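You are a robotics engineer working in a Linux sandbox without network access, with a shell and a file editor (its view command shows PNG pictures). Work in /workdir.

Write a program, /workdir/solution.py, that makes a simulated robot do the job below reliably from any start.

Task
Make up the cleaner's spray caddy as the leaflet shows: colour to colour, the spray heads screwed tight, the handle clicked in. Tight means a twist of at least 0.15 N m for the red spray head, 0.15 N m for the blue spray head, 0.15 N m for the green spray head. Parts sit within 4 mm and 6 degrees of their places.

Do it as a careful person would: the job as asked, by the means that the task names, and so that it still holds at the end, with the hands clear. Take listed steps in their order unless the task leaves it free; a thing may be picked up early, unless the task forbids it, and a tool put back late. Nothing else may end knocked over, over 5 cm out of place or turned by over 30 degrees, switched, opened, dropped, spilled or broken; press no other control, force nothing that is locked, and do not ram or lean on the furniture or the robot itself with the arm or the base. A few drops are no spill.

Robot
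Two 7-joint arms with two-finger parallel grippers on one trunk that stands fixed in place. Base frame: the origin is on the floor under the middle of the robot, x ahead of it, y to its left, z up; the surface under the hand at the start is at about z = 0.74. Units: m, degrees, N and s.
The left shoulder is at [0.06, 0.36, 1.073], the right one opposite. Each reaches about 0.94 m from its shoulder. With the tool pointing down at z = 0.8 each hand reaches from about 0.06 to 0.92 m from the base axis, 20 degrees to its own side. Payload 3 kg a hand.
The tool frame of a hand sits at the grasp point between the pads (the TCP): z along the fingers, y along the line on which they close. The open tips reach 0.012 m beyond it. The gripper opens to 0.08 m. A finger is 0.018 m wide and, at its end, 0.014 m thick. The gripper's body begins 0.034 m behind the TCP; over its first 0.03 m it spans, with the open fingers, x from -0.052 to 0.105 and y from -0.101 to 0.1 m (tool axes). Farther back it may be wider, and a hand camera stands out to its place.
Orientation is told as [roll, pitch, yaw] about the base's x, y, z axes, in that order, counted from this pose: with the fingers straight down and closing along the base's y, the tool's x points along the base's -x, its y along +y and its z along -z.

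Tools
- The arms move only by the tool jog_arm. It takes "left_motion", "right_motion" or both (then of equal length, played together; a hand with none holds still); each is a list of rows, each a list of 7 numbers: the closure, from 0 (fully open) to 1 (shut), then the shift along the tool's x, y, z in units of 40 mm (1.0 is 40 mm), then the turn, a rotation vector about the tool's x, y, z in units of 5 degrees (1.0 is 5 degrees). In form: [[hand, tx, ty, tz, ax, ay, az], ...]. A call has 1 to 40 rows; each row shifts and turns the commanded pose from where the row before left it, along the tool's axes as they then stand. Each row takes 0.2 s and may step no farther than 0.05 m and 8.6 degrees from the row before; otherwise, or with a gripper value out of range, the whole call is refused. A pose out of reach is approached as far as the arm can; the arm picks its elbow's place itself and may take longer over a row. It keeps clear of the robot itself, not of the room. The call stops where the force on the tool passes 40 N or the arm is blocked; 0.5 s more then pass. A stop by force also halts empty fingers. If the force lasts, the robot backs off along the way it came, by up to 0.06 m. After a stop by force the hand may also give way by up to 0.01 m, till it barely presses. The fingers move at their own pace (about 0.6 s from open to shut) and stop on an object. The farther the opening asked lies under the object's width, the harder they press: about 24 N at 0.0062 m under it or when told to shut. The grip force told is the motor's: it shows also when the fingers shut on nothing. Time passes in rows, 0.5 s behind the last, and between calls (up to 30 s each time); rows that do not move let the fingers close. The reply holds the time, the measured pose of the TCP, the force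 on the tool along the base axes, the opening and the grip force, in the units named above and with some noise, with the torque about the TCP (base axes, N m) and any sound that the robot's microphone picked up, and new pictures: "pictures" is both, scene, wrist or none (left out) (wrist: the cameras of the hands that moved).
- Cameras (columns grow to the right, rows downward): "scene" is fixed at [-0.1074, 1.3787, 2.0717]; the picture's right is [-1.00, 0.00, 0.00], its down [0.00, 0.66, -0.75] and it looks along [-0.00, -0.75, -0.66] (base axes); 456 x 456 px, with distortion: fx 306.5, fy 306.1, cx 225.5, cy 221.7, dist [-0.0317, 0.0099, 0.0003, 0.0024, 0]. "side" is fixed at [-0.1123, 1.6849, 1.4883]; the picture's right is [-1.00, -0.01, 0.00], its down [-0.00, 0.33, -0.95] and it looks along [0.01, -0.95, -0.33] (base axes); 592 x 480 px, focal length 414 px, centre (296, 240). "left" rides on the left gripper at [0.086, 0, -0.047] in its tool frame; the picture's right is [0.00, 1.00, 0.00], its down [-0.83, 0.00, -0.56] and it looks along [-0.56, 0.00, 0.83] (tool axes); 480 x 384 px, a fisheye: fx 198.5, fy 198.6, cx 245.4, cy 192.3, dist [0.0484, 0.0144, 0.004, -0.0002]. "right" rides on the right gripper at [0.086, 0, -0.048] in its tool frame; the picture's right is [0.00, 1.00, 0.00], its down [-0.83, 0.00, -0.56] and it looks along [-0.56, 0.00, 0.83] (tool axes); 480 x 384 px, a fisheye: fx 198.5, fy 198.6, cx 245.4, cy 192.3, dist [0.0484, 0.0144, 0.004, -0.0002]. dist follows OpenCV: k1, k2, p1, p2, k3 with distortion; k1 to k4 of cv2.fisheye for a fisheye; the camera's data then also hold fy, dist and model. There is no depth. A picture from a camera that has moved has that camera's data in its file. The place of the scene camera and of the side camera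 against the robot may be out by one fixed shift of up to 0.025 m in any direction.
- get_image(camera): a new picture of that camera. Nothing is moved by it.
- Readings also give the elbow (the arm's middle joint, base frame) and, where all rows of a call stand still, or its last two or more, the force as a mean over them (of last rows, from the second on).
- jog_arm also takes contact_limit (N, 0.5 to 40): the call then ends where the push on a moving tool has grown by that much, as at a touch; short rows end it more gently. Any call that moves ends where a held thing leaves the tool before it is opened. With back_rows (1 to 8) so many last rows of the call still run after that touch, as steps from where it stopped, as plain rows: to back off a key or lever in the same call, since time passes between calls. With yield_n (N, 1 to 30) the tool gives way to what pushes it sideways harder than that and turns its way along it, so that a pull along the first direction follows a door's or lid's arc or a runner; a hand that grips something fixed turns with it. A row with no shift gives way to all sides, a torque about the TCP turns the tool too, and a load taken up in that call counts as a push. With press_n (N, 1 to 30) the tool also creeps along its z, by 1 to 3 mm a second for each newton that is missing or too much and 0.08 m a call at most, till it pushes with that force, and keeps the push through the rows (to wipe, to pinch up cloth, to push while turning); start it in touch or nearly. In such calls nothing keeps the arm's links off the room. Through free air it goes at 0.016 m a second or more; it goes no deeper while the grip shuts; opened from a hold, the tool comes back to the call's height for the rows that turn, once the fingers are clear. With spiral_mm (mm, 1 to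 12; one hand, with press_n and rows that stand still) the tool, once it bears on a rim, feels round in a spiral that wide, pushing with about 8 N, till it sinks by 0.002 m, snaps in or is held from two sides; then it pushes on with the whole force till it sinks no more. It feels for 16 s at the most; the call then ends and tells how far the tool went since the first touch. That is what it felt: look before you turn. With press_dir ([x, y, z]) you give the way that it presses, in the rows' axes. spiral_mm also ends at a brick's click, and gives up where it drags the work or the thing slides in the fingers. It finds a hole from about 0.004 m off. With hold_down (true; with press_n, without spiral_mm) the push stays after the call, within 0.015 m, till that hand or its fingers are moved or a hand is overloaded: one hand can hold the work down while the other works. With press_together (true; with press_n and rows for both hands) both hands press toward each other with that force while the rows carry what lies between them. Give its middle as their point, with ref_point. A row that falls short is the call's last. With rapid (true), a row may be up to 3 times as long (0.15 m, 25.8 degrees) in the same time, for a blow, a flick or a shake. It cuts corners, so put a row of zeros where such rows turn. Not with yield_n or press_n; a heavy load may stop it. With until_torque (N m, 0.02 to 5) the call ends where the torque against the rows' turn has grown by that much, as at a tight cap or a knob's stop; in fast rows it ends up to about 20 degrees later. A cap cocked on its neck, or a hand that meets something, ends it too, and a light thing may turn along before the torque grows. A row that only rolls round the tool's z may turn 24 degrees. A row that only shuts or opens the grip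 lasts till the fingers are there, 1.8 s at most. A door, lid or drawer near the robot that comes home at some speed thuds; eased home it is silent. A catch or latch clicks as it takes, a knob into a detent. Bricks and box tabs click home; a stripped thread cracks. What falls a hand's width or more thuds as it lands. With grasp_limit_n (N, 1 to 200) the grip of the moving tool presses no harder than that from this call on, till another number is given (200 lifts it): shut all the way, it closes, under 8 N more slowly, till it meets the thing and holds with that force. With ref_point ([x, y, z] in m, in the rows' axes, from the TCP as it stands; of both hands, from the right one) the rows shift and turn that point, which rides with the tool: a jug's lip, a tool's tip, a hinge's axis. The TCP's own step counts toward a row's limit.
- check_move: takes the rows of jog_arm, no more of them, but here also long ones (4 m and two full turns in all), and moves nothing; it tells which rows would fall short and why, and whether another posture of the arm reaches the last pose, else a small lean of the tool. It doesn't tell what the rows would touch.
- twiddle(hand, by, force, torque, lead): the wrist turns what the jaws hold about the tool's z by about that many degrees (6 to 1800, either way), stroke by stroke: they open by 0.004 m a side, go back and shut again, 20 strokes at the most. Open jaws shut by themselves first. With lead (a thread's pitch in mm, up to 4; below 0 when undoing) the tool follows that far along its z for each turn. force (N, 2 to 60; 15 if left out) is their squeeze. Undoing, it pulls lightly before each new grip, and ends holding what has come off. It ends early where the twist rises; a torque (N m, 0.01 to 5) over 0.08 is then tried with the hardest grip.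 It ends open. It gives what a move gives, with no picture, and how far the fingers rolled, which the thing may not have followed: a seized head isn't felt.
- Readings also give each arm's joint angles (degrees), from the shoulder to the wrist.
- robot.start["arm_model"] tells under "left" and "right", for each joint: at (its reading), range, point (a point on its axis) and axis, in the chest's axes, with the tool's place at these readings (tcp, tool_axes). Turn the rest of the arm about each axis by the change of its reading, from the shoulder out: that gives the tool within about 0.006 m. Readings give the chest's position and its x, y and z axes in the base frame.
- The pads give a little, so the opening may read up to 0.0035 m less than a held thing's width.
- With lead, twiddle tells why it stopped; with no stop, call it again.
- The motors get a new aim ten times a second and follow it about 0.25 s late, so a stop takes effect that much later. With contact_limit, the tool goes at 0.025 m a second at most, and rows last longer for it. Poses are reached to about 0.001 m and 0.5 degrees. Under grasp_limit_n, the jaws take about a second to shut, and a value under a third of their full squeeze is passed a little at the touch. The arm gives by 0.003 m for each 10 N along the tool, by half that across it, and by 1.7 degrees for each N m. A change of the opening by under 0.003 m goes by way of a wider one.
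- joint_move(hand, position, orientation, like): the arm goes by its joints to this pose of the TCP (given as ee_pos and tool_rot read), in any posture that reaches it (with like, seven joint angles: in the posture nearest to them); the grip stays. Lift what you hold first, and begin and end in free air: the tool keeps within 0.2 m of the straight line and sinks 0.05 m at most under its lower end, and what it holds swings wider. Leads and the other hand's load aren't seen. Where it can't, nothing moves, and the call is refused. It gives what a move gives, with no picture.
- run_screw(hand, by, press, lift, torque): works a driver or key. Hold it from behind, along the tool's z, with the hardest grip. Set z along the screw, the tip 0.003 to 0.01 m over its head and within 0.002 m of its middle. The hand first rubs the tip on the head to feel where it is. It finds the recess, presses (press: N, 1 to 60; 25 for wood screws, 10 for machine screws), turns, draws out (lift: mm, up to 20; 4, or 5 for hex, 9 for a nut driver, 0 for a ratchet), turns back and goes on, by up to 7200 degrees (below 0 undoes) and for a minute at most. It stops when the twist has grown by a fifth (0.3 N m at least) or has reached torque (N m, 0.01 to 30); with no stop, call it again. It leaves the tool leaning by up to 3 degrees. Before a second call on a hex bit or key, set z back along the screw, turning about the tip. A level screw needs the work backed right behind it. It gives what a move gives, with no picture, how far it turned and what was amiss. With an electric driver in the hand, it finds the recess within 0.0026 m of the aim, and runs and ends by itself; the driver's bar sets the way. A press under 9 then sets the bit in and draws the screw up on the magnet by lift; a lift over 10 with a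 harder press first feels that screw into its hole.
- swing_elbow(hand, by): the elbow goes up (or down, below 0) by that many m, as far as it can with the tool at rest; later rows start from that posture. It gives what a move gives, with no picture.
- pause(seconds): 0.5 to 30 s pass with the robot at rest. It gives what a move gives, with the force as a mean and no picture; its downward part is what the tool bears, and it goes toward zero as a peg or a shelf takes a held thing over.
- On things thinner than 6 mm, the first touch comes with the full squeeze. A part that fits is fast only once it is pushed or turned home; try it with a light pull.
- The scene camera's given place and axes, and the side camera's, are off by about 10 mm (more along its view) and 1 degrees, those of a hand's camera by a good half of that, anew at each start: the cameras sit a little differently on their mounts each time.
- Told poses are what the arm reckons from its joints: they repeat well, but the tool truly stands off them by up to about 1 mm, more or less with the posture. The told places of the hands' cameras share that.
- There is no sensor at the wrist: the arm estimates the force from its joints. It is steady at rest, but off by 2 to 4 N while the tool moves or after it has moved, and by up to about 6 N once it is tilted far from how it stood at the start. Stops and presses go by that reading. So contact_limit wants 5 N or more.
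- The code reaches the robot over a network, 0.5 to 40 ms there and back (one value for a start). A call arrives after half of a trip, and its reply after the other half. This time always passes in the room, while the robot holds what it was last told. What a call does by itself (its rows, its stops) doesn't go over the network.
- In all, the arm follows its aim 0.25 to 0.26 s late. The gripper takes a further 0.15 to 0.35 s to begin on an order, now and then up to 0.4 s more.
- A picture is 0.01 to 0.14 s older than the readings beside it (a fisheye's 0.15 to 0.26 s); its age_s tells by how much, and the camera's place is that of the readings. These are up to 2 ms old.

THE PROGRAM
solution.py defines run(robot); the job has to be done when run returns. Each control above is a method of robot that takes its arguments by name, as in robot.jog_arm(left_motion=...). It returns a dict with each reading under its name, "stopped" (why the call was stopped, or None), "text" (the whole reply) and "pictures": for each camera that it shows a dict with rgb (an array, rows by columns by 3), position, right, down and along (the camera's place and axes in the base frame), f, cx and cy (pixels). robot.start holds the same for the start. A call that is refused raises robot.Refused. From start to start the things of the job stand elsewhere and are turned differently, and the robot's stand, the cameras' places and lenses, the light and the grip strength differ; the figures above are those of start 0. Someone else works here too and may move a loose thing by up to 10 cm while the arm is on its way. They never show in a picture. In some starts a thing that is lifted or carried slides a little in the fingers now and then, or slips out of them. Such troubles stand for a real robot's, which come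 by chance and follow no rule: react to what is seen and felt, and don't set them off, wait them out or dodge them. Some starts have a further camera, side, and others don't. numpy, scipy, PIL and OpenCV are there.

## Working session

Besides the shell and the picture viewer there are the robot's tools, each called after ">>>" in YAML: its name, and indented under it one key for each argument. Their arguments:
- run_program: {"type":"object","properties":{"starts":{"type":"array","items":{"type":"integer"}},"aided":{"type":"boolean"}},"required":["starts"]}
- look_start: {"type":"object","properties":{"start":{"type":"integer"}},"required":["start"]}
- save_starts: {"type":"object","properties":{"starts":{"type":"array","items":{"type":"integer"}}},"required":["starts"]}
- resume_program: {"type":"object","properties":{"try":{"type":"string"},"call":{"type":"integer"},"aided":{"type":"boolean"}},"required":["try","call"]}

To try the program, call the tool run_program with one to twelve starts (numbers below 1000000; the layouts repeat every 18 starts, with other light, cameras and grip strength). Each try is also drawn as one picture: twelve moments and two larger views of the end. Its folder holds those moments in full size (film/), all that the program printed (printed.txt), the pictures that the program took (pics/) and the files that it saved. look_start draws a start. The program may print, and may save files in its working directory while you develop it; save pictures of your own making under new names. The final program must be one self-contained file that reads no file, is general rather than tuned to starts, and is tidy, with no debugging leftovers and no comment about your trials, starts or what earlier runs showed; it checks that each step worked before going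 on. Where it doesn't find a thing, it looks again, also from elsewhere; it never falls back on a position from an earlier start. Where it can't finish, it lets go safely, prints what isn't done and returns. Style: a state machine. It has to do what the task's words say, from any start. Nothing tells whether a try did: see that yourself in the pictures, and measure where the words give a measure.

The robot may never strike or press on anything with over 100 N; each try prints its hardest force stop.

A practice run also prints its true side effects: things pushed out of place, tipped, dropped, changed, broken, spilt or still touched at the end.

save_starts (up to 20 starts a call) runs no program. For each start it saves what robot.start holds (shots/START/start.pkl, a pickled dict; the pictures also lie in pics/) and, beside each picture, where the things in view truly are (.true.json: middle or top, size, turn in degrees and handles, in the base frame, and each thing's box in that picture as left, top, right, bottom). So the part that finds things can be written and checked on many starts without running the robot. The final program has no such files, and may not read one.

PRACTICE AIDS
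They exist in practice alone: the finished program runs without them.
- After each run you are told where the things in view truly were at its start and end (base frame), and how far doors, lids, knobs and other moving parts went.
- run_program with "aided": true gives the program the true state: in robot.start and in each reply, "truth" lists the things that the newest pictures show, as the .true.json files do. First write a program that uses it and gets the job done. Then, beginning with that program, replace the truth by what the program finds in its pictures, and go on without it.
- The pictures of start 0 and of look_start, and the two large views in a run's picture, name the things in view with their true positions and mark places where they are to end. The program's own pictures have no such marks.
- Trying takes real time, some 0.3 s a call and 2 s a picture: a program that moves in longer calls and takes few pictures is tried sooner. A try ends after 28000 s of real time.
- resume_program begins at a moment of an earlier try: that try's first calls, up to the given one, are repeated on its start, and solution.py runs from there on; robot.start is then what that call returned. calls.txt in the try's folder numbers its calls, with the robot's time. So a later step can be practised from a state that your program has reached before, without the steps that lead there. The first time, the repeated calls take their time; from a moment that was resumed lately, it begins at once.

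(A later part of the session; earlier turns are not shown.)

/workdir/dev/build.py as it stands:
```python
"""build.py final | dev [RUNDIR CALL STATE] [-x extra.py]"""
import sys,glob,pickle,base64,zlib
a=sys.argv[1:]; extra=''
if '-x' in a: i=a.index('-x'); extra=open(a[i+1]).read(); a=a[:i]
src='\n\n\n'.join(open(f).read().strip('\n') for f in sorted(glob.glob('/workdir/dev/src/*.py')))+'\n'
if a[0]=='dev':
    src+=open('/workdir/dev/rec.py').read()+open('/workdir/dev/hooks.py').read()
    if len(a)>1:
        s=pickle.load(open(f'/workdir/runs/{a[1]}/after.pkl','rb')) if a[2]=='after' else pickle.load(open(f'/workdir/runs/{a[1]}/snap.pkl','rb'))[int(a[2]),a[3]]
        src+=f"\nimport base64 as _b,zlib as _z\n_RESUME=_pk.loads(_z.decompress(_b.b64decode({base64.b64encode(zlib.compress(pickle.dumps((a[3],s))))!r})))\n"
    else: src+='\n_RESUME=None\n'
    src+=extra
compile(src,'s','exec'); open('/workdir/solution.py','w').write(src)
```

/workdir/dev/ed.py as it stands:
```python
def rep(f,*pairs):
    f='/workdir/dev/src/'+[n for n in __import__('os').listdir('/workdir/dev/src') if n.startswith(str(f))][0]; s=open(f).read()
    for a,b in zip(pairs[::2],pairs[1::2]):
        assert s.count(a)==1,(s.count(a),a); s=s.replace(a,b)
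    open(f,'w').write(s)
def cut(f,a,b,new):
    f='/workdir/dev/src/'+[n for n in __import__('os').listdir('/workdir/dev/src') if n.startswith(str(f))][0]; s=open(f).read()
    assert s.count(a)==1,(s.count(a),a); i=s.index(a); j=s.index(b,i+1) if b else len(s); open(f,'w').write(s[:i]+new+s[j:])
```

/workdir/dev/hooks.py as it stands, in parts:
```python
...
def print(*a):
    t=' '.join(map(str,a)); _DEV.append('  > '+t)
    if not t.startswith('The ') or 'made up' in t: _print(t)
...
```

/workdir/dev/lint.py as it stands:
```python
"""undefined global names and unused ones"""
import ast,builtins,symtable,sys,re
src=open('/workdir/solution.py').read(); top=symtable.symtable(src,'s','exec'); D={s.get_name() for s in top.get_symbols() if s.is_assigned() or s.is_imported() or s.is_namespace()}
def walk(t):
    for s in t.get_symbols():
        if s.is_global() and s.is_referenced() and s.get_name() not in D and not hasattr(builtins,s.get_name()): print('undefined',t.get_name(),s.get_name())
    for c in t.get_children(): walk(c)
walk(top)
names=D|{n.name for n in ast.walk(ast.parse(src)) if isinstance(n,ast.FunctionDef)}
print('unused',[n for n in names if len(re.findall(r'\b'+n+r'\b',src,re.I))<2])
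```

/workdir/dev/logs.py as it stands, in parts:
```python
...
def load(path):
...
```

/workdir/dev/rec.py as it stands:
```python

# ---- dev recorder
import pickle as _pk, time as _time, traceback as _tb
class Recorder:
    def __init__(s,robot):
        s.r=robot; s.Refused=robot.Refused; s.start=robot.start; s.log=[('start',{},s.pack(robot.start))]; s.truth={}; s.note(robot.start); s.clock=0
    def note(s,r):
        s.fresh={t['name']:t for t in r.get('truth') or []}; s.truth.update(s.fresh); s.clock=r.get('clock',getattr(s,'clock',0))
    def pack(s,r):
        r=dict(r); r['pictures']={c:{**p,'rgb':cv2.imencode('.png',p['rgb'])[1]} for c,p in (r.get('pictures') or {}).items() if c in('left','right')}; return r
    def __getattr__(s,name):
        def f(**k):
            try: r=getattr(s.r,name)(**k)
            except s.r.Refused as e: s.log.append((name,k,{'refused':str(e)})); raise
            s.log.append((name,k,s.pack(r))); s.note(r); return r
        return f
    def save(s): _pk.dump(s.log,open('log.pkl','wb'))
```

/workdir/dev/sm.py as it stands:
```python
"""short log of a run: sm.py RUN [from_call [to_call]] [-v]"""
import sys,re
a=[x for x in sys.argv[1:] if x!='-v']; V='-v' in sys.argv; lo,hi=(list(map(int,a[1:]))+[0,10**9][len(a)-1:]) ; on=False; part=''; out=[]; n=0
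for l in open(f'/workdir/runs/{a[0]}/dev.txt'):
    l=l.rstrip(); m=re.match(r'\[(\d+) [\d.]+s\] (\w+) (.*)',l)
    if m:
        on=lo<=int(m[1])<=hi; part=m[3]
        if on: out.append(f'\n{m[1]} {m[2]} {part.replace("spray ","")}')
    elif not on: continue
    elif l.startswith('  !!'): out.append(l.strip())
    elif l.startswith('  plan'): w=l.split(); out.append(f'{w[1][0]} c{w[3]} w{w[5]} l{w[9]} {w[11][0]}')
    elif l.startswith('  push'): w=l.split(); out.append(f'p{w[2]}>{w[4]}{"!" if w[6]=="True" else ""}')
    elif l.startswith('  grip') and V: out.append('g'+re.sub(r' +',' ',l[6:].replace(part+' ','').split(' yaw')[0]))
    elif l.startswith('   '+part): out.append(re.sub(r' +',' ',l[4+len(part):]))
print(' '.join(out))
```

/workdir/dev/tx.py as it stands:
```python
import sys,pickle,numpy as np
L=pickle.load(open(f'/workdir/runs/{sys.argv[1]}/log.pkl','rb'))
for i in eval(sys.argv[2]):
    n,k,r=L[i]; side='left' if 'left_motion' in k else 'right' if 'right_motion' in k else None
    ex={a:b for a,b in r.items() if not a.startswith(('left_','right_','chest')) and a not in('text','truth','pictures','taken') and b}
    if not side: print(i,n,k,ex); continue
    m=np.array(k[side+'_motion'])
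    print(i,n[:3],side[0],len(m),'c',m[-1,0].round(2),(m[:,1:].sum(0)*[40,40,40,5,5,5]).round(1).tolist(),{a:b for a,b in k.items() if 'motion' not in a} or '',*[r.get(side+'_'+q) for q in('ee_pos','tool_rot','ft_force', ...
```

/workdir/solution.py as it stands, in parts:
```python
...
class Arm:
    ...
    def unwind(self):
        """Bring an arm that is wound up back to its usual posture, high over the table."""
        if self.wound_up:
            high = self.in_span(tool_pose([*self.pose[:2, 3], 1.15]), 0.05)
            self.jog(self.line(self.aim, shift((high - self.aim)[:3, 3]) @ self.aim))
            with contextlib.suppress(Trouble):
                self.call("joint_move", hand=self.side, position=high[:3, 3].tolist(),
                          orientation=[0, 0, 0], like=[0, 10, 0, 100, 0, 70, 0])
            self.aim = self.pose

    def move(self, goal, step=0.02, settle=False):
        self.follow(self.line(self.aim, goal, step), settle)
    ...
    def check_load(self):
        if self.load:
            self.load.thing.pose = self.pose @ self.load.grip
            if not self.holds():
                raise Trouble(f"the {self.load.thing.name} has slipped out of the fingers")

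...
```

```bash
cd /workdir/dev; python3 sm.py 030_start81 | cut -c1-210; python3 tx.py 030_start81 "range(1,8)" j | cut -c1-260; python3 - <<'E'
import pickle
L=pickle.load(open('/workdir/runs/030_start81/log.pkl','rb'))
for i,(n,k,r) in enumerate(L):
    if n=='joint_move': print(i,k,L[i-1][2]['clock'],r['text'][:900])
E
```

```text
0 RECOVER squeegee !! [4] the squeegee has slipped out of the fingers err [-33.9 31.6 153.1] tilt 0.5/90 yaw 158.5/-4.0 foot 0.74 
4 RECOVER squeegee err [-33.9 31.6 50.1] tilt 0.5/90 yaw 158.5/-4.0 foot 0.74 
8 SURVEY squeegee err [ 0.5 -0.3 -0.4] tilt 90.0/90 yaw 176.2/-4.0 foot 0.74 
63 PICK squeegee p45.0>45.4 l c10.9 w22 l45 F err [ 0.4 -0.6 -0.9] tilt 89.8/90 yaw 176.2/-4.0 foot 0.765 
76 SET_ASIDE squeegee p45.0>42.9! err [ 0. -11. 0.] tilt 0.0/1 yaw 0.0/-179.0 foot 0.74 
82 PICK squeegee !! [89] the squeegee is no longer where it was l c3.3 w8 l15 T err [ 0. -11. 0.] tilt 0.0/0 yaw 0.0/-179.0 foot 0.74 
89 RECOVER squeegee err [ 0. -11. 0.] tilt 0.0/0 yaw 0.0/-179.0 foot 0.74 
91 SURVEY squeegee err [0.3 0.2 0.2] tilt 0.2/0 yaw 0.9/-179.0 foot 0.74 
133 PICK squeegee p45.0>45.1 l c3.3 w8 l15 T err [0.2 0.1 0.7] tilt 0.5/0 yaw 0.3/-180.0 foot 0.798 
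146 PUT_IN squeegee p52.0>50.9 err [-0.3 -0.3 0.9] tilt 0.1/0 yaw 4.4/-176.0 foot 0.746 
157 PICK brush p45.0>45.9 r c1.7 w25 l0 T err [-0.5 0.4 -0.1] tilt 0.2/0 yaw -45.7/-90.0 foot 0.828 
171 PUT_IN brush p52.0>50.9 err [-0.4 -0. 0.3] tilt 0.2/0 yaw -130.5/-175.0 foot 0.746 
182 INSPECT None
1 jog r 1 c 1.0 [0.0, 0.0, 0.0, 0.0, 0.0, 0.0]  [0.5329, 0.0809, 1.0804] [0.3, 0.3, 0.4] [0.5, 0.3, -0.4] [0.06, 0.05, 0.09] 0.0091 [163.7, -54.0, -92.6, 90.9, -53.6, 87.2, 72.5] [[40.0, -280.0]]
2 jog r 2 c 1.0 [0.3, 0.6, -69.1, 0.0, 0.0, 0.0]  [0.5346, 0.0788, 1.0922] [0.3, 0.3, -0.1] [1.1, 0.5, -1.3] [-0.02, 0.09, -0.07] 0.0091 [163.8, -51.9, -93.3, 89.8, -51.4, 87.3, 71.7] ['row 1 (row 1: joint 1 at its end (1 is at the shoulder); short by 0.022 m 
3 joint_move {'hand': 'right', 'position': [0.5328232945038078, 0.08069019784551976, 1.15], 'orientation': [0, 0, 0], 'like': [0, 10, 0, 100, 0, 70, 0]} {'stopped': 'stopped (right hand): the held thing left the tool; the commanded pose is now the measured one
4 jog r 28 c 1.0 [-83.4, -4.2, 384.7, 0.2, 0.2, -185.4]  [0.5219, 0.0913, 0.9463] [-0.3, -0.1, 158.5] [0.8, 0.4, 1.9] [0.07, 0.06, 0.08] 0.0 [163.8, -77.3, -89.4, 98.6, -77.3, 88.4, -76.2] ['row 21 (row 21: joint 1 at its end (1 is at the shoulder); short by 0
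5 jog r 3 c 0.8 [0.0, 0.0, 0.0, 0.0, 0.0, 0.0]  [0.5218, 0.0914, 0.9466] [-0.3, -0.1, 158.5] [1.6, 1.3, 0.8] [-0.15, 0.13, -0.04] 0.0159 [163.8, -77.2, -89.4, 98.6, -77.3, 88.4, -76.2] [[190.0, -130.0]]
6 jog r 3 c 0.8 [0.0, 0.0, -55.0, 0.0, 0.0, 0.0]  [0.5209, 0.0907, 1.0019] [-0.3, -0.1, 158.5] [2.0, -0.2, 0.2] [0.12, 0.26, -0.03] 0.0159 [163.7, -67.7, -89.8, 96.7, -67.8, 87.4, -78.5] [[190.0, -130.0]]
7 jog r 4 c 0.8 [-1.1, -0.1, -148.6, 0.0, 0.0, 0.0]  [0.522, 0.0897, 1.0397] [-0.4, 0.3, 157.9] [0.4, 0.1, 0.0] [0.07, 0.04, -0.08] 0.0159 [163.7, -57.4, -93.3, 95.2, -58.1, 84.1, -81.5] ['row 2 (row 2: joint 1 at its end (1 is at the shoulder); short by 0.037
3 {'hand': 'right', 'position': [0.5328232945038078, 0.08069019784551976, 1.15], 'orientation': [0, 0, 0], 'like': [0, 10, 0, 100, 0, 70, 0]} 1347.5 clock: 1349.9
left_ee_pos: [0.357, 0.5212, 1.1001]
left_tool_rot: [-0.1, -0.3, 0.2]
left_ft_force: [-1.8, 0.2, -1.4]
left_moment: [-0.02, -0.14, 0.04]
left_gripper_width: 0.0396
left_grip_force: 0.0
left_joint angles: [-21.1, -39.8, -6.3, 150.8, -4.2, 68.8, -24.2]
left_elbow: [-0.0732, 0.3179, 1.368]
right_ee_pos: [0.4979, -0.0233, 1.2865]
right_tool_rot: [0.3, 0.1, -5.4]
right_ft_force: [0.2, 1.8, 1.7]
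right_moment: [-0.11, -0.04, 0.01]
right_gripper_width: 0.0
right_grip_force: 25.8
right_joint angles: [134.3, -9.2, -90.0, 86.0, -8.8, 93.8, 49.1]
right_elbow: [0.154, -0.338, 1.385]
chest position: [-0.0012, 0.001, 1.073]
chest axes: [[1.0, 0.0001, 0.0011], [-0.0001, 1.0, -0.0011], [-0.0011, 0.0011, 1.0]]
heard: thud
stopped (right hand): the held thing left the tool; the commanded pose is now the measured one
8 {'hand': 'right', 'position': [0.5208232945038078, 0.09049019784551976, 1.15], 'orientation': [0, 0, 0], 'like': [0, 10, 0, 100, 0, 70, 0]} 1358.4 clock: 1362.5
left_ee_pos: [0.3585, 0.5201, 1.1]
left_tool_rot: [0.0, -0.2, 0.1]
left_ft_force: [-1.3, -0.6, -0.7]
left_moment: [0.0, -0.2, 0.05]
left_gripper_width: 0.0396
left_grip_force: 0.2
left_joint angles: [-21.0, -39.8, -6.3, 150.8, -4.2, 68.7, -24.2]
left_elbow: [-0.0732, 0.3179, 1.368]
right_ee_pos: [0.5208, 0.0906, 1.1498]
right_tool_rot: [-0.1, 0.1, 0.2]
right_ft_force: [-0.6, 0.5, 0.7]
right_moment: [-0.03, -0.04, 0.14]
right_gripper_width: 0.0159
right_grip_force: 0.0
right_joint angles: [43.7, 15.6, 0.8, 86.3, -0.2, 78.4, 44.3]
right_elbow: [0.1781, -0.2461, 1.355]
chest position: [0.0001, 0.0002, 1.073]
chest axes: [[1.0, 0.0, 0.0], [0.0, 1.0, -0.0001], [0.0, 0.0001, 1.0]]
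```

```bash
cd /workdir/dev; cat > e.py <<'E'
from ed import *
rep(40,'''like=[0, 10, 0, 100, 0, 70, 0])
            self.aim = self.pose
''','''like=[0, 10, 0, 100, 0, 70, 0])
            self.aim = self.pose
            self.check_load()
''')
E
python3 e.py
python3 build.py final; python3 lint.py; awk 'length>110' ../solution.py; python3 build.py dev
```

```text
unused []
```

>>> run_program:
  starts: [88,89,90,91,92,93,94,95,96,97,98,99]
  aided: true

```text
start 88: the program ran to its end; ended at 1004 s after 508 calls; force stops 0; side effects: none; picture: runs/031_start88/film.png
truly, at the start (base frame, m): spray caddy middle [0.515, -0.061, 0.761], turned 168.0 degrees; red label bottle middle [0.603, 0.22, 0.806], turned 173.0 degrees; red refill middle [0.723, -0.225, 0.803], turned -90.0 degrees; blue label bottle middle [0.854, 0.342, 0.806], turned -56.0 degrees; blue refill middle [0.593, -0.225, 0.803], turned -90.0 degrees; green label bottle middle [0.6, 0.131, 0.806], turned 79.0 degrees; green refill middle [0.658, -0.225, 0.803], turned -90.0 degrees; keyboard brush middle [0.788, -0.225, 0.81], turned -90.0 degrees; small yellow squeegee middle [0.8, -0.31, 0.801], turned 0.0 degrees; red spray head middle [0.525, 0.369, 0.769], turned 110.0 degrees; blue spray head middle [0.785, 0.044, 0.769], turned 69.0 degrees; green spray head middle [0.727, 0.37, 0.769], turned -99.0 degrees; black carrying handle middle [0.645, -0.31, 0.817], turned 0.0 degrees; thumb nut middle [0.625, 0.44, 0.748], turned 90.0 degrees
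truly, at the end (base frame, m): spray caddy middle [0.515, -0.061, 0.761], turned 168.0 degrees; red label bottle middle [0.631, -0.044, 0.812], turned 76.0 degrees; red refill middle [0.631, -0.044, 0.837], turned 46.0 degrees; blue label bottle middle [0.523, -0.021, 0.812], turned -104.0 degrees; blue refill middle [0.523, -0.021, 0.837], turned 97.0 degrees; green label bottle middle [0.416, 0.002, 0.812], turned 166.0 degrees; green refill middle [0.417, 0.003, 0.837], turned 142.0 degrees; keyboard brush middle [0.611, -0.14, 0.811], turned 107.0 degrees; small yellow squeegee middle [0.405, -0.095, 0.802], turned -12.0 degrees; red spray head middle [0.634, -0.03, 0.894], turned 167.0 degrees; blue spray head middle [0.526, -0.007, 0.894], turned 168.0 degrees; green spray head middle [0.419, 0.016, 0.894], turned 168.0 degrees; black carrying handle middle [0.51, -0.083, 0.824], turned -12.0 degrees; white charger middle [0.64, 0.52, 0.775], turned 0.0 degrees; thumb nut middle [0.625, 0.44, 0.748], turned 90.0 degrees
The caddy is made up.

start 89: the program ran to its end; ended at 1097 s after 539 calls; force stops 0; side effects: none; picture: runs/031_start89/film.png
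truly, at the start (base frame, m): spray caddy middle [0.653, -0.031, 0.761], turned -83.0 degrees; red label bottle middle [0.49, 0.071, 0.806], turned 144.0 degrees; red refill middle [0.722, -0.225, 0.803], turned -90.0 degrees; blue label bottle middle [0.781, 0.221, 0.806], turned -97.0 degrees; blue refill middle [0.592, -0.225, 0.803], turned -90.0 degrees; green label bottle middle [0.544, 0.209, 0.806], turned -12.0 degrees; green refill middle [0.658, -0.225, 0.803], turned -90.0 degrees; keyboard brush middle [0.787, -0.225, 0.81], turned -90.0 degrees; small yellow squeegee middle [0.8, -0.31, 0.801], turned 0.0 degrees; red spray head middle [0.7, 0.381, 0.769], turned 66.0 degrees; blue spray head middle [0.648, 0.197, 0.769], turned -126.0 degrees; green spray head middle [0.787, -0.018, 0.769], turned 175.0 degrees; black carrying handle middle [0.645, -0.31, 0.817], turned 0.0 degrees; thumb nut middle [0.625, 0.44, 0.748], turned 90.0 degrees; thumb nut middle [0.685, 0.44, 0.748], turned 90.0 degrees; yellow network insert middle [0.745, 0.44, 0.755], turned -90.0 degrees
truly, at the end (base frame, m): spray caddy middle [0.654, -0.031, 0.761], turned -84.0 degrees; red label bottle middle [0.602, 0.074, 0.812], turned 95.0 degrees; red refill middle [0.601, 0.074, 0.837], turned -11.0 degrees; blue label bottle middle [0.613, -0.035, 0.812], turned -85.0 degrees; blue refill middle [0.613, -0.036, 0.837], turned -156.0 degrees; green label bottle middle [0.625, -0.145, 0.812], turned -175.0 degrees; green refill middle [0.624, -0.145, 0.837], turned -74.0 degrees; keyboard brush middle [0.699, 0.085, 0.811], turned -161.0 degrees; small yellow squeegee middle [0.721, -0.125, 0.802], turned 96.0 degrees; red spray head middle [0.588, 0.073, 0.894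], turned -85.0 degrees; blue spray head middle [0.6, -0.037, 0.894], turned -84.0 degrees; green spray head middle [0.611, -0.147, 0.894], turned -83.0 degrees; black carrying handle middle [0.677, -0.029, 0.824], turned 96.0 degrees; white charger middle [0.64, 0.52, 0.775], turned 0.0 degrees; thumb nut middle [0.625, 0.44, 0.748], turned 90.0 degrees
PUT_IN: the green bottle has slipped out of the fingers
The caddy is made up.

start 90: the program ran to its end; ended at 1065 s after 549 calls; force stops 0; side effects: none; picture: runs/031_start90/film.png
truly, at the start (base frame, m): spray caddy middle [0.602, -0.114, 0.761], turned 166.0 degrees; red label bottle middle [0.651, 0.175, 0.806], turned -76.0 degrees; red refill middle [0.723, -0.275, 0.803], turned -90.0 degrees; blue label bottle middle [0.732, 0.082, 0.806], turned -176.0 degrees; blue refill middle [0.593, -0.275, 0.803], turned -90.0 degrees; green label bottle middle [0.473, 0.135, 0.806], turned 98.0 degrees; green refill middle [0.658, -0.275, 0.803], turned -90.0 degrees; keyboard brush middle [0.788, -0.275, 0.81], turned -90.0 degrees; small yellow squeegee middle [0.8, -0.36, 0.801], turned 0.0 degrees; red spray head middle [0.82, 0.185, 0.769], turned 79.0 degrees; blue spray head middle [0.754, 0.335, 0.769], turned 66.0 degrees; green spray head middle [0.816, 0.05, 0.769], turned -101.0 degrees; black carrying handle middle [0.645, -0.36, 0.817], turned 0.0 degrees; thumb nut middle [0.625, 0.39, 0.748], turned 90.0 degrees; thumb nut middle [0.685, 0.39, 0.748], turned 90.0 degrees; yellow network insert middle [0.745, 0.39, 0.755], turned -90.0 degrees
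truly, at the end (base frame, m): spray caddy middle [0.602, -0.114, 0.761], turned 166.0 degrees; red label bottle middle [0.719, -0.101, 0.812], turned -106.0 degrees; red refill middle [0.719, -0.1, 0.837], turned 51.0 degrees; blue label bottle middle [0.612, -0.074, 0.812], turned -106.0 degrees; blue refill middle [0.613, -0.074, 0.837], turned 62.0 degrees; green label bottle middle [0.506, -0.047, 0.812], turned 164.0 degrees; green refill middle [0.506, -0.047, 0.837], turned 54.0 degrees; keyboard brush middle [0.696, -0.195, 0.811], turned 86.0 degrees; small yellow squeegee middle [0.492, -0.145, 0.802], turned -14.0 degrees; red spray head middle [0.722, -0.087, 0.894], turned 166.0 degrees; blue spray head middle [0.616, -0.061, 0.894], turned 165.0 degrees; green spray head middle [0.509, -0.034, 0.894], turned 167.0 degrees; black carrying handle middle [0.597, -0.136, 0.824], turned -14.0 degrees; white charger middle [0.64, 0.47, 0.775], turned 0.0 degrees
The caddy is made up.

start 91: the program ran to its end; ended at 1187 s after 632 calls; force stops 0; side effects: none; picture: runs/031_start91/film.png
truly, at the start (base frame, m): spray caddy middle [0.536, 0.05, 0.761], turned 47.0 degrees; red label bottle middle [0.658, 0.281, 0.806], turned 75.0 degrees; red refill middle [0.722, -0.175, 0.803], turned -90.0 degrees; blue label bottle middle [0.769, 0.206, 0.806], turned -170.0 degrees; blue refill middle [0.592, -0.175, 0.803], turned -90.0 degrees; green label bottle middle [0.523, 0.368, 0.806], turned 27.0 degrees; green refill middle [0.658, -0.175, 0.803], turned -90.0 degrees; keyboard brush middle [0.787, -0.175, 0.81], turned -90.0 degrees; small yellow squeegee middle [0.8, -0.26, 0.801], turned 0.0 degrees; red spray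 head middle [0.674, 0.423, 0.769], turned 70.0 degrees; blue spray head middle [0.797, 0.437, 0.769], turned -91.0 degrees; green spray head middle [0.791, 0.088, 0.769], turned -8.0 degrees; black carrying handle middle [0.645, -0.26, 0.817], turned 0.0 degrees; thumb nut middle [0.625, 0.49, 0.748], turned 90.0 degrees; thumb nut middle [0.685, 0.49, 0.748], turned 90.0 degrees
truly, at the end (base frame, m): spray caddy middle [0.536, 0.05, 0.761], turned 47.0 degrees; red label bottle middle [0.49, -0.058, 0.812], turned -45.0 degrees; red refill middle [0.49, -0.058, 0.837], turned -37.0 degrees; blue label bottle middle [0.565, 0.022, 0.812], turned 45.0 degrees; blue refill middle [0.565, 0.023, 0.837], turned 140.0 degrees; green label bottle middle [0.641, 0.102, 0.812], turned -135.0 degrees; green refill middle [0.641, 0.102, 0.837], turned -67.0 degrees; keyboard brush middle [0.419, 0.009, 0.811], turned -10.0 degrees; small yellow squeegee middle [0.563, 0.161, 0.802], turned -133.0 degrees; red spray head middle [0.5, -0.068, 0.894], turned 45.0 degrees; blue spray head middle [0.576, 0.013, 0.894], turned 47.0 degrees; green spray head middle [0.651, 0.092, 0.894], turned 46.0 degrees; black carrying handle middle [0.519, 0.066, 0.824], turned 47.0 degrees; white charger middle [0.64, 0.57, 0.775], turned 0.0 degrees; thumb nut middle [0.625, 0.49, 0.748], turned 90.0 degrees
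PICK: the red spray head is no longer where it was
PUT_IN: the blue spray head does not go in
The caddy is made up.

start 92: the program ran to its end; ended at 1135 s after 552 calls; force stops 0; side effects: none; picture: runs/031_start92/film.png
truly, at the start (base frame, m): spray caddy middle [0.545, 0.039, 0.761], turned -163.0 degrees; red label bottle middle [0.656, 0.215, 0.806], turned -18.0 degrees; red refill middle [0.672, -0.175, 0.803], turned -90.0 degrees; blue label bottle middle [0.753, 0.248, 0.806], turned -46.0 degrees; blue refill middle [0.542, -0.175, 0.803], turned -90.0 degrees; green label bottle middle [0.425, 0.218, 0.806], turned -56.0 degrees; green refill middle [0.608, -0.175, 0.803], turned -90.0 degrees; keyboard brush middle [0.737, -0.175, 0.81], turned -90.0 degrees; small yellow squeegee middle [0.75, -0.26, 0.801], turned 0.0 degrees; red spray head middle [0.909, 0.305, 0.769], turned -85.0 degrees; blue spray head middle [0.697, 0.291, 0.755], turned 140.0 degrees; green spray head middle [0.528, 0.255, 0.769], turned 104.0 degrees; black carrying handle middle [0.595, -0.26, 0.817], turned 0.0 degrees; thumb nut middle [0.575, 0.49, 0.748], turned 90.0 degrees; thumb nut middle [0.635, 0.49, 0.748], turned 90.0 degrees
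truly, at the end (base frame, m): spray caddy middle [0.545, 0.039, 0.761], turned -163.0 degrees; red label bottle middle [0.638, 0.111, 0.812], turned 16.0 degrees; red refill middle [0.638, 0.111, 0.837], turned -66.0 degrees; blue label bottle middle [0.533, 0.078, 0.812], turned -73.0 degrees; blue refill middle [0.533, 0.078, 0.837], turned 36.0 degrees; green label bottle middle [0.429, 0.045, 0.812], turned -163.0 degrees; green refill middle [0.428, 0.045, 0.837], turned 156.0 degrees; keyboard brush middle [0.737, -0.175, 0.81], turned -90.0 degrees; small yellow squeegee middle [0.75, -0.26, 0.801], turned 0.0 degrees; red spray head middle [0.634, 0.124, 0.894], turned -162.0 degrees; blue spray head middle [0.39, 0.114, 0.755], turned -8.0 degrees; green spray head middle [0.528, 0.255, 0.769], turned 104.0 degrees; black carrying handle middle [0.595, -0.26, 0.817], turned 0.0 degrees; white charger middle [0.59, 0.57, 0.775], turned 0.0 degrees; thumb nut middle [0.575, 0.49, 0.748], turned 90.0 degrees; black charger middle [0.665, 0.57, 0.78], turned 0.0 degrees
PICK: no grasp brings the blue spray head to its place
SET_ASIDE: the blue spray head has slipped out of the fingers
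SET_ASIDE: the blue spray head has slipped out of the fingers
PUT_IN: the blue spray head has slipped out of the fingers
Not done: blue spray head, green spray head, handle, squeegee, brush.
 dev cap

start 93: the program ran to its end; ended at 952 s after 462 calls; force stops 0; side effects: none; picture: runs/031_start93/film.png
truly, at the start (base frame, m): spray caddy middle [0.684, -0.02, 0.761], turned -91.0 degrees; red label bottle middle [0.603, 0.207, 0.806], turned -165.0 degrees; red refill middle [0.723, -0.225, 0.803], turned -90.0 degrees; blue label bottle middle [0.814, 0.025, 0.806], turned 102.0 degrees; blue refill middle [0.593, -0.225, 0.803], turned -90.0 degrees; green label bottle middle [0.482, 0.062, 0.806], turned -19.0 degrees; green refill middle [0.658, -0.225, 0.803], turned -90.0 degrees; keyboard brush middle [0.788, -0.225, 0.81], turned -90.0 degrees; small yellow squeegee middle [0.8, -0.31, 0.801], turned 0.0 degrees; red spray head middle [0.501, 0.33, 0.769], turned 163.0 degrees; blue spray head middle [0.513, 0.225, 0.769], turned 7.0 degrees; green spray head middle [0.723, 0.203, 0.769], turned 81.0 degrees; black carrying handle middle [0.645, -0.31, 0.817], turned 0.0 degrees; thumb nut middle [0.625, 0.44, 0.748], turned 90.0 degrees; thumb nut middle [0.685, 0.44, 0.748], turned 90.0 degrees; yellow network insert middle [0.745, 0.44, 0.755], turned -90.0 degrees
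truly, at the end (base frame, m): spray caddy middle [0.683, -0.02, 0.761], turned -91.0 degrees; red label bottle middle [0.645, 0.091, 0.812], turned 177.0 degrees; red refill middle [0.645, 0.091, 0.837], turned -134.0 degrees; blue label bottle middle [0.642, -0.019, 0.812], turned 177.0 degrees; blue refill middle [0.642, -0.019, 0.837], turned -63.0 degrees; green label bottle middle [0.64, -0.129, 0.812], turned -93.0 degrees; green refill middle [0.64, -0.129, 0.837], turned -58.0 degrees; keyboard brush middle [0.743, 0.089, 0.811], turned -77.0 degrees; small yellow squeegee middle [0.738, -0.121, 0.802], turned 89.0 degrees; red spray head middle [0.631, 0.091, 0.894], turned -89.0 degrees; blue spray head middle [0.629, -0.018, 0.894], turned -91.0 degrees; green spray head middle [0.626, -0.128, 0.894], turned -92.0 degrees; black carrying handle middle [0.706, -0.02, 0.824], turned 89.0 degrees; white charger middle [0.64, 0.52, 0.775], turned 0.0 degrees; thumb nut middle [0.625, 0.44, 0.748], turned 90.0 degrees
The caddy is made up.

start 94: the program ran to its end; ended at 962 s after 476 calls; force stops 0; side effects: none; picture: runs/031_start94/film.png
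truly, at the start (base frame, m): spray caddy middle [0.591, -0.014, 0.761], turned -89.0 degrees; red label bottle middle [0.48, 0.187, 0.806], turned 174.0 degrees; red refill middle [0.673, -0.225, 0.803], turned -90.0 degrees; blue label bottle middle [0.461, 0.087, 0.806], turned -22.0 degrees; blue refill middle [0.543, -0.225, 0.803], turned -90.0 degrees; green label bottle middle [0.642, 0.208, 0.806], turned -128.0 degrees; green refill middle [0.608, -0.225, 0.803], turned -90.0 degrees; keyboard brush middle [0.738, -0.225, 0.81], turned -90.0 degrees; small yellow squeegee middle [0.75, -0.31, 0.801], turned 0.0 degrees; red spray head middle [0.725, 0.061, 0.769], turned 180.0 degrees; blue spray head middle [0.839, 0.31, 0.769], turned 94.0 degrees; green spray head middle [0.733, 0.146, 0.769], turned 88.0 degrees; black carrying handle middle [0.595, -0.31, 0.817], turned 0.0 degrees; leaflet middle [0.915, -0.013, 0.873], turned -88.0 degrees; yellow network insert middle [0.695, 0.44, 0.755], turned -90.0 degrees; thumb nut middle [0.635, 0.44, 0.748], turned 90.0 degrees
truly, at the end (base frame, m): spray caddy middle [0.591, -0.014, 0.761], turned -89.0 degrees; red label bottle middle [0.549, 0.096, 0.812], turned 89.0 degrees; red refill middle [0.549, 0.096, 0.837], turned -126.0 degrees; blue label bottle middle [0.55, -0.014, 0.812], turned 89.0 degrees; blue refill middle [0.55, -0.014, 0.837], turned -80.0 degrees; green label bottle middle [0.552, -0.124, 0.812], turned -91.0 degrees; green refill middle [0.551, -0.124, 0.837], turned -57.0 degrees; keyboard brush middle [0.646, 0.098, 0.811], turned 22.0 degrees; small yellow squeegee middle [0.65, -0.113, 0.802], turned 91.0 degrees; red spray head middle [0.535, 0.096, 0.894], turned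 -90.0 degrees; blue spray head middle [0.537, -0.015, 0.894], turned -89.0 degrees; green spray head middle [0.538, -0.125, 0.894], turned -88.0 degrees; black carrying handle middle [0.614, -0.013, 0.824], turned 91.0 degrees; white charger middle [0.59, 0.52, 0.775], turned 0.0 degrees; thumb nut middle [0.575, 0.44, 0.748], turned 90.0 degrees; black charger middle [0.665, 0.52, 0.78], turned 0.0 degrees
The caddy is made up.

start 95: the program ran to its end; ended at 1027 s after 505 calls; force stops 0; side effects: none; picture: runs/031_start95/film.png
truly, at the start (base frame, m): spray caddy middle [0.514, -0.016, 0.761], turned -101.0 degrees; red label bottle middle [0.737, 0.049, 0.806], turned -31.0 degrees; red refill middle [0.672, -0.225, 0.803], turned -90.0 degrees; blue label bottle middle [0.685, 0.18, 0.806], turned -116.0 degrees; blue refill middle [0.542, -0.225, 0.803], turned -90.0 degrees; green label bottle middle [0.433, 0.233, 0.806], turned 153.0 degrees; green refill middle [0.608, -0.225, 0.803], turned -90.0 degrees; keyboard brush middle [0.737, -0.225, 0.81], turned -90.0 degrees; small yellow squeegee middle [0.75, -0.31, 0.801], turned 0.0 degrees; red spray head middle [0.554, 0.209, 0.769], turned 154.0 degrees; blue spray head middle [0.614, 0.369, 0.755], turned -84.0 degrees; green spray head middle [0.909, 0.233, 0.769], turned 76.0 degrees; black carrying handle middle [0.595, -0.31, 0.817], turned 0.0 degrees; thumb nut middle [0.575, 0.44, 0.748], turned 90.0 degrees; thumb nut middle [0.636, 0.442, 0.748], turned 95.0 degrees; white charger middle [0.59, 0.52, 0.775], turned 0.0 degrees
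truly, at the end (base frame, m): spray caddy middle [0.514, -0.015, 0.761], turned -101.0 degrees; red label bottle middle [0.494, 0.1, 0.812], turned 78.0 degrees; red refill middle [0.495, 0.1, 0.837], turned -42.0 degrees; blue label bottle middle [0.474, -0.008, 0.812], turned 168.0 degrees; blue refill middle [0.474, -0.009, 0.837], turned 20.0 degrees; green label bottle middle [0.453, -0.116, 0.812], turned 168.0 degrees; green refill middle [0.454, -0.116, 0.837], turned -105.0 degrees; keyboard brush middle [0.591, 0.082, 0.811], turned -110.0 degrees; small yellow squeegee middle [0.551, -0.125, 0.802], turned 79.0 degrees; red spray head middle [0.481, 0.103, 0.894], turned -100.0 degrees; blue spray head middle [0.46, -0.005, 0.894], turned -101.0 degrees; green spray head middle [0.44, -0.113, 0.894], turned -102.0 degrees; black carrying handle middle [0.537, -0.02, 0.824], turned 79.0 degrees; white charger middle [0.59, 0.52, 0.775], turned 0.0 degrees; thumb nut middle [0.575, 0.44, 0.748], turned 90.0 degrees; black charger middle [0.665, 0.52, 0.78], turned 0.0 degrees
The caddy is made up.

start 96: the program ran to its end; ended at 1048 s after 514 calls; force stops 0; side effects: none; picture: runs/031_start96/film.png
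truly, at the start (base frame, m): spray caddy middle [0.72, -0.029, 0.761], turned -85.0 degrees; red label bottle middle [0.554, 0.0, 0.806], turned 24.0 degrees; red refill middle [0.772, -0.225, 0.803], turned -90.0 degrees; blue label bottle middle [0.843, 0.234, 0.806], turned 36.0 degrees; blue refill middle [0.642, -0.225, 0.803], turned -90.0 degrees; green label bottle middle [0.641, 0.206, 0.806], turned -135.0 degrees; green refill middle [0.708, -0.225, 0.803], turned -90.0 degrees; keyboard brush middle [0.837, -0.225, 0.81], turned -90.0 degrees; small yellow squeegee middle [0.85, -0.31, 0.801], turned 0.0 degrees; red spray head middle [0.71, 0.392, 0.755], turned 93.0 degrees; blue spray head middle [0.47, 0.262, 0.769], turned -16.0 degrees; green spray head middle [0.749, 0.202, 0.769], turned -47.0 degrees; black carrying handle middle [0.695, -0.31, 0.817], turned 0.0 degrees; thumb nut middle [0.676, 0.441, 0.748], turned 92.0 degrees; thumb nut middle [0.735, 0.44, 0.748], turned 90.0 degrees; white charger middle [0.69, 0.52, 0.775], turned 0.0 degrees
truly, at the end (base frame, m): spray caddy middle [0.675, -0.028, 0.761], turned -85.0 degrees; red label bottle middle [0.625, 0.078, 0.812], turned 3.0 degrees; red refill middle [0.625, 0.078, 0.837], turned -118.0 degrees; blue label bottle middle [0.634, -0.032, 0.812], turned 93.0 degrees; green label bottle middle [0.644, -0.142, 0.812], turned -177.0 degrees; green refill middle [0.643, -0.141, 0.837], turned -48.0 degrees; keyboard brush middle [0.723, 0.086, 0.811], turned -56.0 degrees; small yellow squeegee middle [0.74, -0.123, 0.802], turned 95.0 degrees; red spray head middle [0.611, 0.076, 0.894], turned -85.0 degrees; blue spray head middle [0.62, -0.033, 0.894], turned -85.0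 degrees; green spray head middle [0.63, -0.143, 0.894], turned -85.0 degrees; black carrying handle middle [0.698, -0.027, 0.824], turned 95.0 degrees
The caddy is made up.

start 97: the program ran to its end; ended at 1201 s after 586 calls; force stops 0; side effects: none; picture: runs/031_start97/film.png
truly, at the start (base frame, m): spray caddy middle [0.503, -0.049, 0.761], turned 148.0 degrees; red label bottle middle [0.388, 0.287, 0.806], turned 63.0 degrees; red refill middle [0.723, -0.225, 0.803], turned -90.0 degrees; blue label bottle middle [0.606, 0.193, 0.806], turned 83.0 degrees; blue refill middle [0.593, -0.225, 0.803], turned -90.0 degrees; green label bottle middle [0.413, 0.153, 0.806], turned -141.0 degrees; green refill middle [0.658, -0.225, 0.803], turned -90.0 degrees; keyboard brush middle [0.788, -0.225, 0.81], turned -90.0 degrees; small yellow squeegee middle [0.8, -0.31, 0.801], turned 0.0 degrees; red spray head middle [0.786, 0.163, 0.769], turned -87.0 degrees; blue spray head middle [0.775, 0.061, 0.769], turned 176.0 degrees; green spray head middle [0.842, 0.237, 0.769], turned 91.0 degrees; black carrying handle middle [0.645, -0.31, 0.817], turned 0.0 degrees; thumb nut middle [0.625, 0.44, 0.748], turned 90.0 degrees; thumb nut middle [0.685, 0.44, 0.748], turned 90.0 degrees; white charger middle [0.64, 0.52, 0.775], turned 0.0 degrees
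truly, at the end (base frame, m): spray caddy middle [0.503, -0.049, 0.761], turned 148.0 degrees; red label bottle middle [0.618, -0.073, 0.812], turned -34.0 degrees; red refill middle [0.618, -0.073, 0.837], turned -20.0 degrees; blue label bottle middle [0.525, -0.014, 0.812], turned 56.0 degrees; blue refill middle [0.525, -0.014, 0.837], turned 0.0 degrees; green label bottle middle [0.432, 0.045, 0.812], turned 56.0 degrees; green refill middle [0.432, 0.045, 0.837], turned -139.0 degrees; keyboard brush middle [0.566, -0.156, 0.811], turned -180.0 degrees; small yellow squeegee middle [0.388, -0.044, 0.802], turned -33.0 degrees; red spray head middle [0.626, -0.062, 0.894], turned 144.0 degrees; blue spray head middle [0.532, -0.003, 0.894], turned 148.0 degrees; green spray head middle [0.439, 0.056, 0.894], turned 148.0 degrees; black carrying handle middle [0.491, -0.068, 0.824], turned -32.0 degrees
PICK: the red spray head is no longer where it was
The caddy is made up.

start 98: the program ran to its end; ended at 1271 s after 632 calls; force stops 0; side effects: none; picture: runs/031_start98/film.png
truly, at the start (base frame, m): spray caddy middle [0.7, -0.082, 0.761], turned -92.0 degrees; red label bottle middle [0.848, -0.1, 0.806], turned -98.0 degrees; red refill middle [0.773, -0.325, 0.803], turned -90.0 degrees; blue label bottle middle [0.84, -0.189, 0.806], turned 26.0 degrees; blue refill middle [0.643, -0.325, 0.803], turned -90.0 degrees; green label bottle middle [0.765, 0.136, 0.806], turned -165.0 degrees; green refill middle [0.708, -0.325, 0.803], turned -90.0 degrees; keyboard brush middle [0.838, -0.325, 0.81], turned -90.0 degrees; small yellow squeegee middle [0.85, -0.41, 0.801], turned 0.0 degrees; red spray head middle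 [0.555, 0.058, 0.769], turned 133.0 degrees; blue spray head middle [0.86, 0.113, 0.769], turned 160.0 degrees; green spray head middle [0.574, 0.145, 0.769], turned 93.0 degrees; black carrying handle middle [0.695, -0.41, 0.817], turned 0.0 degrees; thumb nut middle [0.675, 0.34, 0.748], turned 90.0 degrees
truly, at the end (base frame, m): spray caddy middle [0.7, -0.082, 0.761], turned -92.0 degrees; red label bottle middle [0.663, 0.029, 0.812], turned -93.0 degrees; red refill middle [0.663, 0.029, 0.837], turned -33.0 degrees; blue label bottle middle [0.659, -0.081, 0.812], turned 87.0 degrees; blue refill middle [0.66, -0.082, 0.837], turned -12.0 degrees; green label bottle middle [0.656, -0.191, 0.812], turned -93.0 degrees; green refill middle [0.656, -0.191, 0.837], turned 74.0 degrees; keyboard brush middle [0.761, 0.026, 0.811], turned -73.0 degrees; small yellow squeegee middle [0.755, -0.184, 0.802], turned 88.0 degrees; red spray head middle [0.649, 0.029, 0.894], turned -92.0 degrees; blue spray head middle [0.646, -0.082, 0.894], turned -89.0 degrees; green spray head middle [0.642, -0.191, 0.894], turned -91.0 degrees; black carrying handle middle [0.723, -0.083, 0.824], turned 88.0 degrees
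PICK: the red spray head is no longer where it was
PUT_IN: the handle has slipped out of the fingers
The caddy is made up.

start 99: the program ran to its end; ended at 1079 s after 524 calls; force stops 0; side effects: none; picture: runs/031_start99/film.png
truly, at the start (base frame, m): spray caddy middle [0.481, -0.149, 0.761], turned -175.0 degrees; red label bottle middle [0.511, 0.074, 0.806], turned 40.0 degrees; red refill middle [0.722, -0.275, 0.803], turned -90.0 degrees; blue label bottle middle [0.665, 0.121, 0.806], turned 130.0 degrees; blue refill middle [0.592, -0.275, 0.803], turned -90.0 degrees; green label bottle middle [0.695, -0.032, 0.806], turned -73.0 degrees; green refill middle [0.658, -0.275, 0.803], turned -90.0 degrees; keyboard brush middle [0.788, -0.275, 0.81], turned -90.0 degrees; small yellow squeegee middle [0.8, -0.36, 0.801], turned 0.0 degrees; red spray head middle [0.652, 0.243, 0.777], turned -54.0 degrees; blue spray head middle [0.482, 0.202, 0.769], turned 118.0 degrees; green spray head middle [0.744, 0.237, 0.777], turned 24.0 degrees; black carrying handle middle [0.645, -0.36, 0.817], turned 0.0 degrees; thumb nut middle [0.625, 0.39, 0.748], turned 90.0 degrees; thumb nut middle [0.685, 0.39, 0.748], turned 90.0 degrees; yellow network insert middle [0.745, 0.39, 0.755], turned -90.0 degrees
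truly, at the end (base frame, m): spray caddy middle [0.481, -0.149, 0.761], turned -175.0 degrees; red label bottle middle [0.588, -0.099, 0.812], turned 93.0 degrees; red refill middle [0.588, -0.1, 0.837], turned 7.0 degrees; blue label bottle middle [0.478, -0.108, 0.812], turned -177.0 degrees; blue refill middle [0.478, -0.107, 0.837], turned -14.0 degrees; green label bottle middle [0.368, -0.117, 0.812], turned 93.0 degrees; green refill middle [0.369, -0.116, 0.837], turned 118.0 degrees; keyboard brush middle [0.595, -0.197, 0.811], turned -174.0 degrees; small yellow squeegee middle [0.386, -0.214, 0.802], turned 5.0 degrees; red spray head middle [0.586, -0.085, 0.894], turned -174.0 degrees; blue spray head middle [0.477, -0.094, 0.894], turned -176.0 degrees; green spray head middle [0.367, -0.103, 0.894], turned -176.0 degrees; black carrying handle middle [0.483, -0.172, 0.824], turned 5.0 degrees; white charger middle [0.64, 0.47, 0.775], turned 0.0 degrees
The caddy is made up.
```

```bash
cd /workdir/dev; python3 sm.py 031_start92 | grep -v SCREW | tail -32 | sed 's/err \[.*\] tilt/tilt/' | cut -c1-170; python3 - <<'E'
import pickle,glob
for d in sorted(glob.glob('/workdir/runs/031_start*')):
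    L=pickle.load(open(d+'/log.pkl','rb'))
    for i,(n,k,r) in enumerate(L):
        if n=='joint_move': s=k['hand']; print(d[-11:],i,s,L[i-1][2][s+'_joint angles'],r.get(s+'_joint angles'),r.get('stopped'),r.get('heard'))
E
```

```text
87 PICK green bottle p45.0>44.5 r c1.6 w52 l0 T tilt 0.4/0 yaw -145.3/-56.0 foot 0.765 
100 PUT_IN green bottle p52.0>50.1 tilt 0.2/0 yaw 107.4/-163.0 foot 0.746 
113 PICK red refill p45.0>44.4 r c2.7 w11 l1 T tilt 0.5/0 yaw 178.0/-90.0 foot 0.828 
126 PUT_IN red refill p116.0>114.7 tilt 0.7/0 yaw -163.0/-71.0 foot 0.779 
139 PICK blue refill p45.0>44.8 r c2.4 w11 l0 T tilt 0.7/0 yaw -133.9/-90.0 foot 0.827 
152 PUT_IN blue refill p115.4>114.0 tilt 0.7/0 yaw 2.1/36.0 foot 0.779 
164 PICK green refill p45.0>45.1 r c2.5 w11 l0 T tilt 0.5/0 yaw 25.4/-90.0 foot 0.827 
177 PUT_IN green refill p116.0>114.3! tilt 0.8/0 yaw -88.0/156.0 foot 0.779 
189 PICK red head p45.0>45.7 l c11.9 w24 l35 F tilt 0.3/1 yaw 150.0/149.0 foot 0.764 
203 SET_ASIDE red head p11.0>8.9 tilt 0.0/0 yaw 90.0/90.0 foot 0.74 
209 PICK red head p45.0>45.4 l c3.6 w24 l40 T tilt 0.2/0 yaw 89.6/90.0 foot 0.764 
221 PUT_IN red head p41.6>32.8! p12.8>3.7! p12.8>4.7! p12.1>3.5! p12.8>2.3! p14.3>13.4 tilt 0.5/0 yaw 122.8/123.0 foot 0.871 
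295 PICK blue head !! [295] no grasp brings the blue spray head to its place l c3.6 w24 l40 T tilt 97.0/97 yaw -130.6/50.0 foot 0.735 
295 RECOVER blue head tilt 97.0/97 yaw -130.6/50.0 foot 0.735 
297 SURVEY blue head tilt 97.0/97 yaw -130.6/50.0 foot 0.735 
351 PICK blue head p45.0>45.7 l c14.6 w74 l15 F tilt 97.0/97 yaw -131.4/50.0 foot 0.76 
362 SET_ASIDE blue head !! [363] the blue spray head has slipped out of the fingers tilt 97.0/97 yaw -0.1/-118.0 foot 0.735 
363 RECOVER blue head tilt 97.0/97 yaw -0.1/-118.0 foot 0.735 
365 SURVEY blue head tilt 97.0/97 yaw 62.3/-118.0 foot 0.735 
418 PICK blue head p45.0>44.5 l c13.7 w74 l49 F tilt 96.7/97 yaw 61.7/-118.0 foot 0.761 
428 SET_ASIDE blue head !! [429] the blue spray head has slipped out of the fingers tilt 73.7/97 yaw 18.9/-86.0 foot 0.735 
429 RECOVER blue head tilt 73.7/97 yaw 18.9/-86.0 foot 0.735 
431 SURVEY blue head tilt 97.0/97 yaw 94.5/-86.0 foot 0.735 
484 PICK blue head p45.0>45.3 l c23.1 w33 l10 F tilt 97.0/96 yaw 94.3/-75.0 foot 0.76 
496 SET_ASIDE blue head p11.0>11.0 tilt 97.0/97 yaw 135.0/-44.0 foot 0.735 
502 PICK blue head p45.0>45.1 l c15.3 w74 l49 F tilt 96.5/97 yaw 135.4/-44.0 foot 0.76 
513 SET_ASIDE blue head p11.0>10.0 tilt 0.0/0 yaw 0.0/0.0 foot 0.74 
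520 PICK blue head p45.0>45.5 l c5.3 w74 l0 F tilt 0.2/0 yaw -0.5/0.0 foot 0.765 
530 SET_ASIDE blue head p11.0>10.2 tilt 0.0/0 yaw 45.0/45.0 foot 0.74 
536 PICK blue head p45.0>45.1 l c3.2 w24 l0 T tilt 0.2/0 yaw 44.4/44.0 foot 0.764 
548 PUT_IN blue head !! [549] the blue spray head has slipped out of the fingers tilt 0.3/97 yaw 81.0/-98.0 foot 0.735 
549 RECOVER blue head tilt 0.3/97 yaw 81.0/-98.0 foot 0.735
031_start92 192 right [-142.6, 63.8, 136.4, 140.8, -38.4, 93.8, 11.5] [-28.3, -40.4, 0.2, 143.9, 0.0, 76.6, -28.1] None None
031_start97 340 right [-143.2, 63.3, 136.5, 140.8, -37.9, 93.5, 11.0] [-28.6, -40.5, 0.4, 144.1, 0.1, 76.4, -28.1] None None
031_start97 502 left [-143.3, 62.8, 136.5, 140.6, -37.8, 93.2, 10.9] [-28.3, -40.4, 0.1, 143.9, 0.1, 76.6, -28.1] None None
031_start99 442 right [110.1, 48.6, -148.7, 142.9, 23.2, 81.6, -51.5] [-28.3, -40.1, 0.2, 143.9, 0.0, 76.2, -28.2] None None
```

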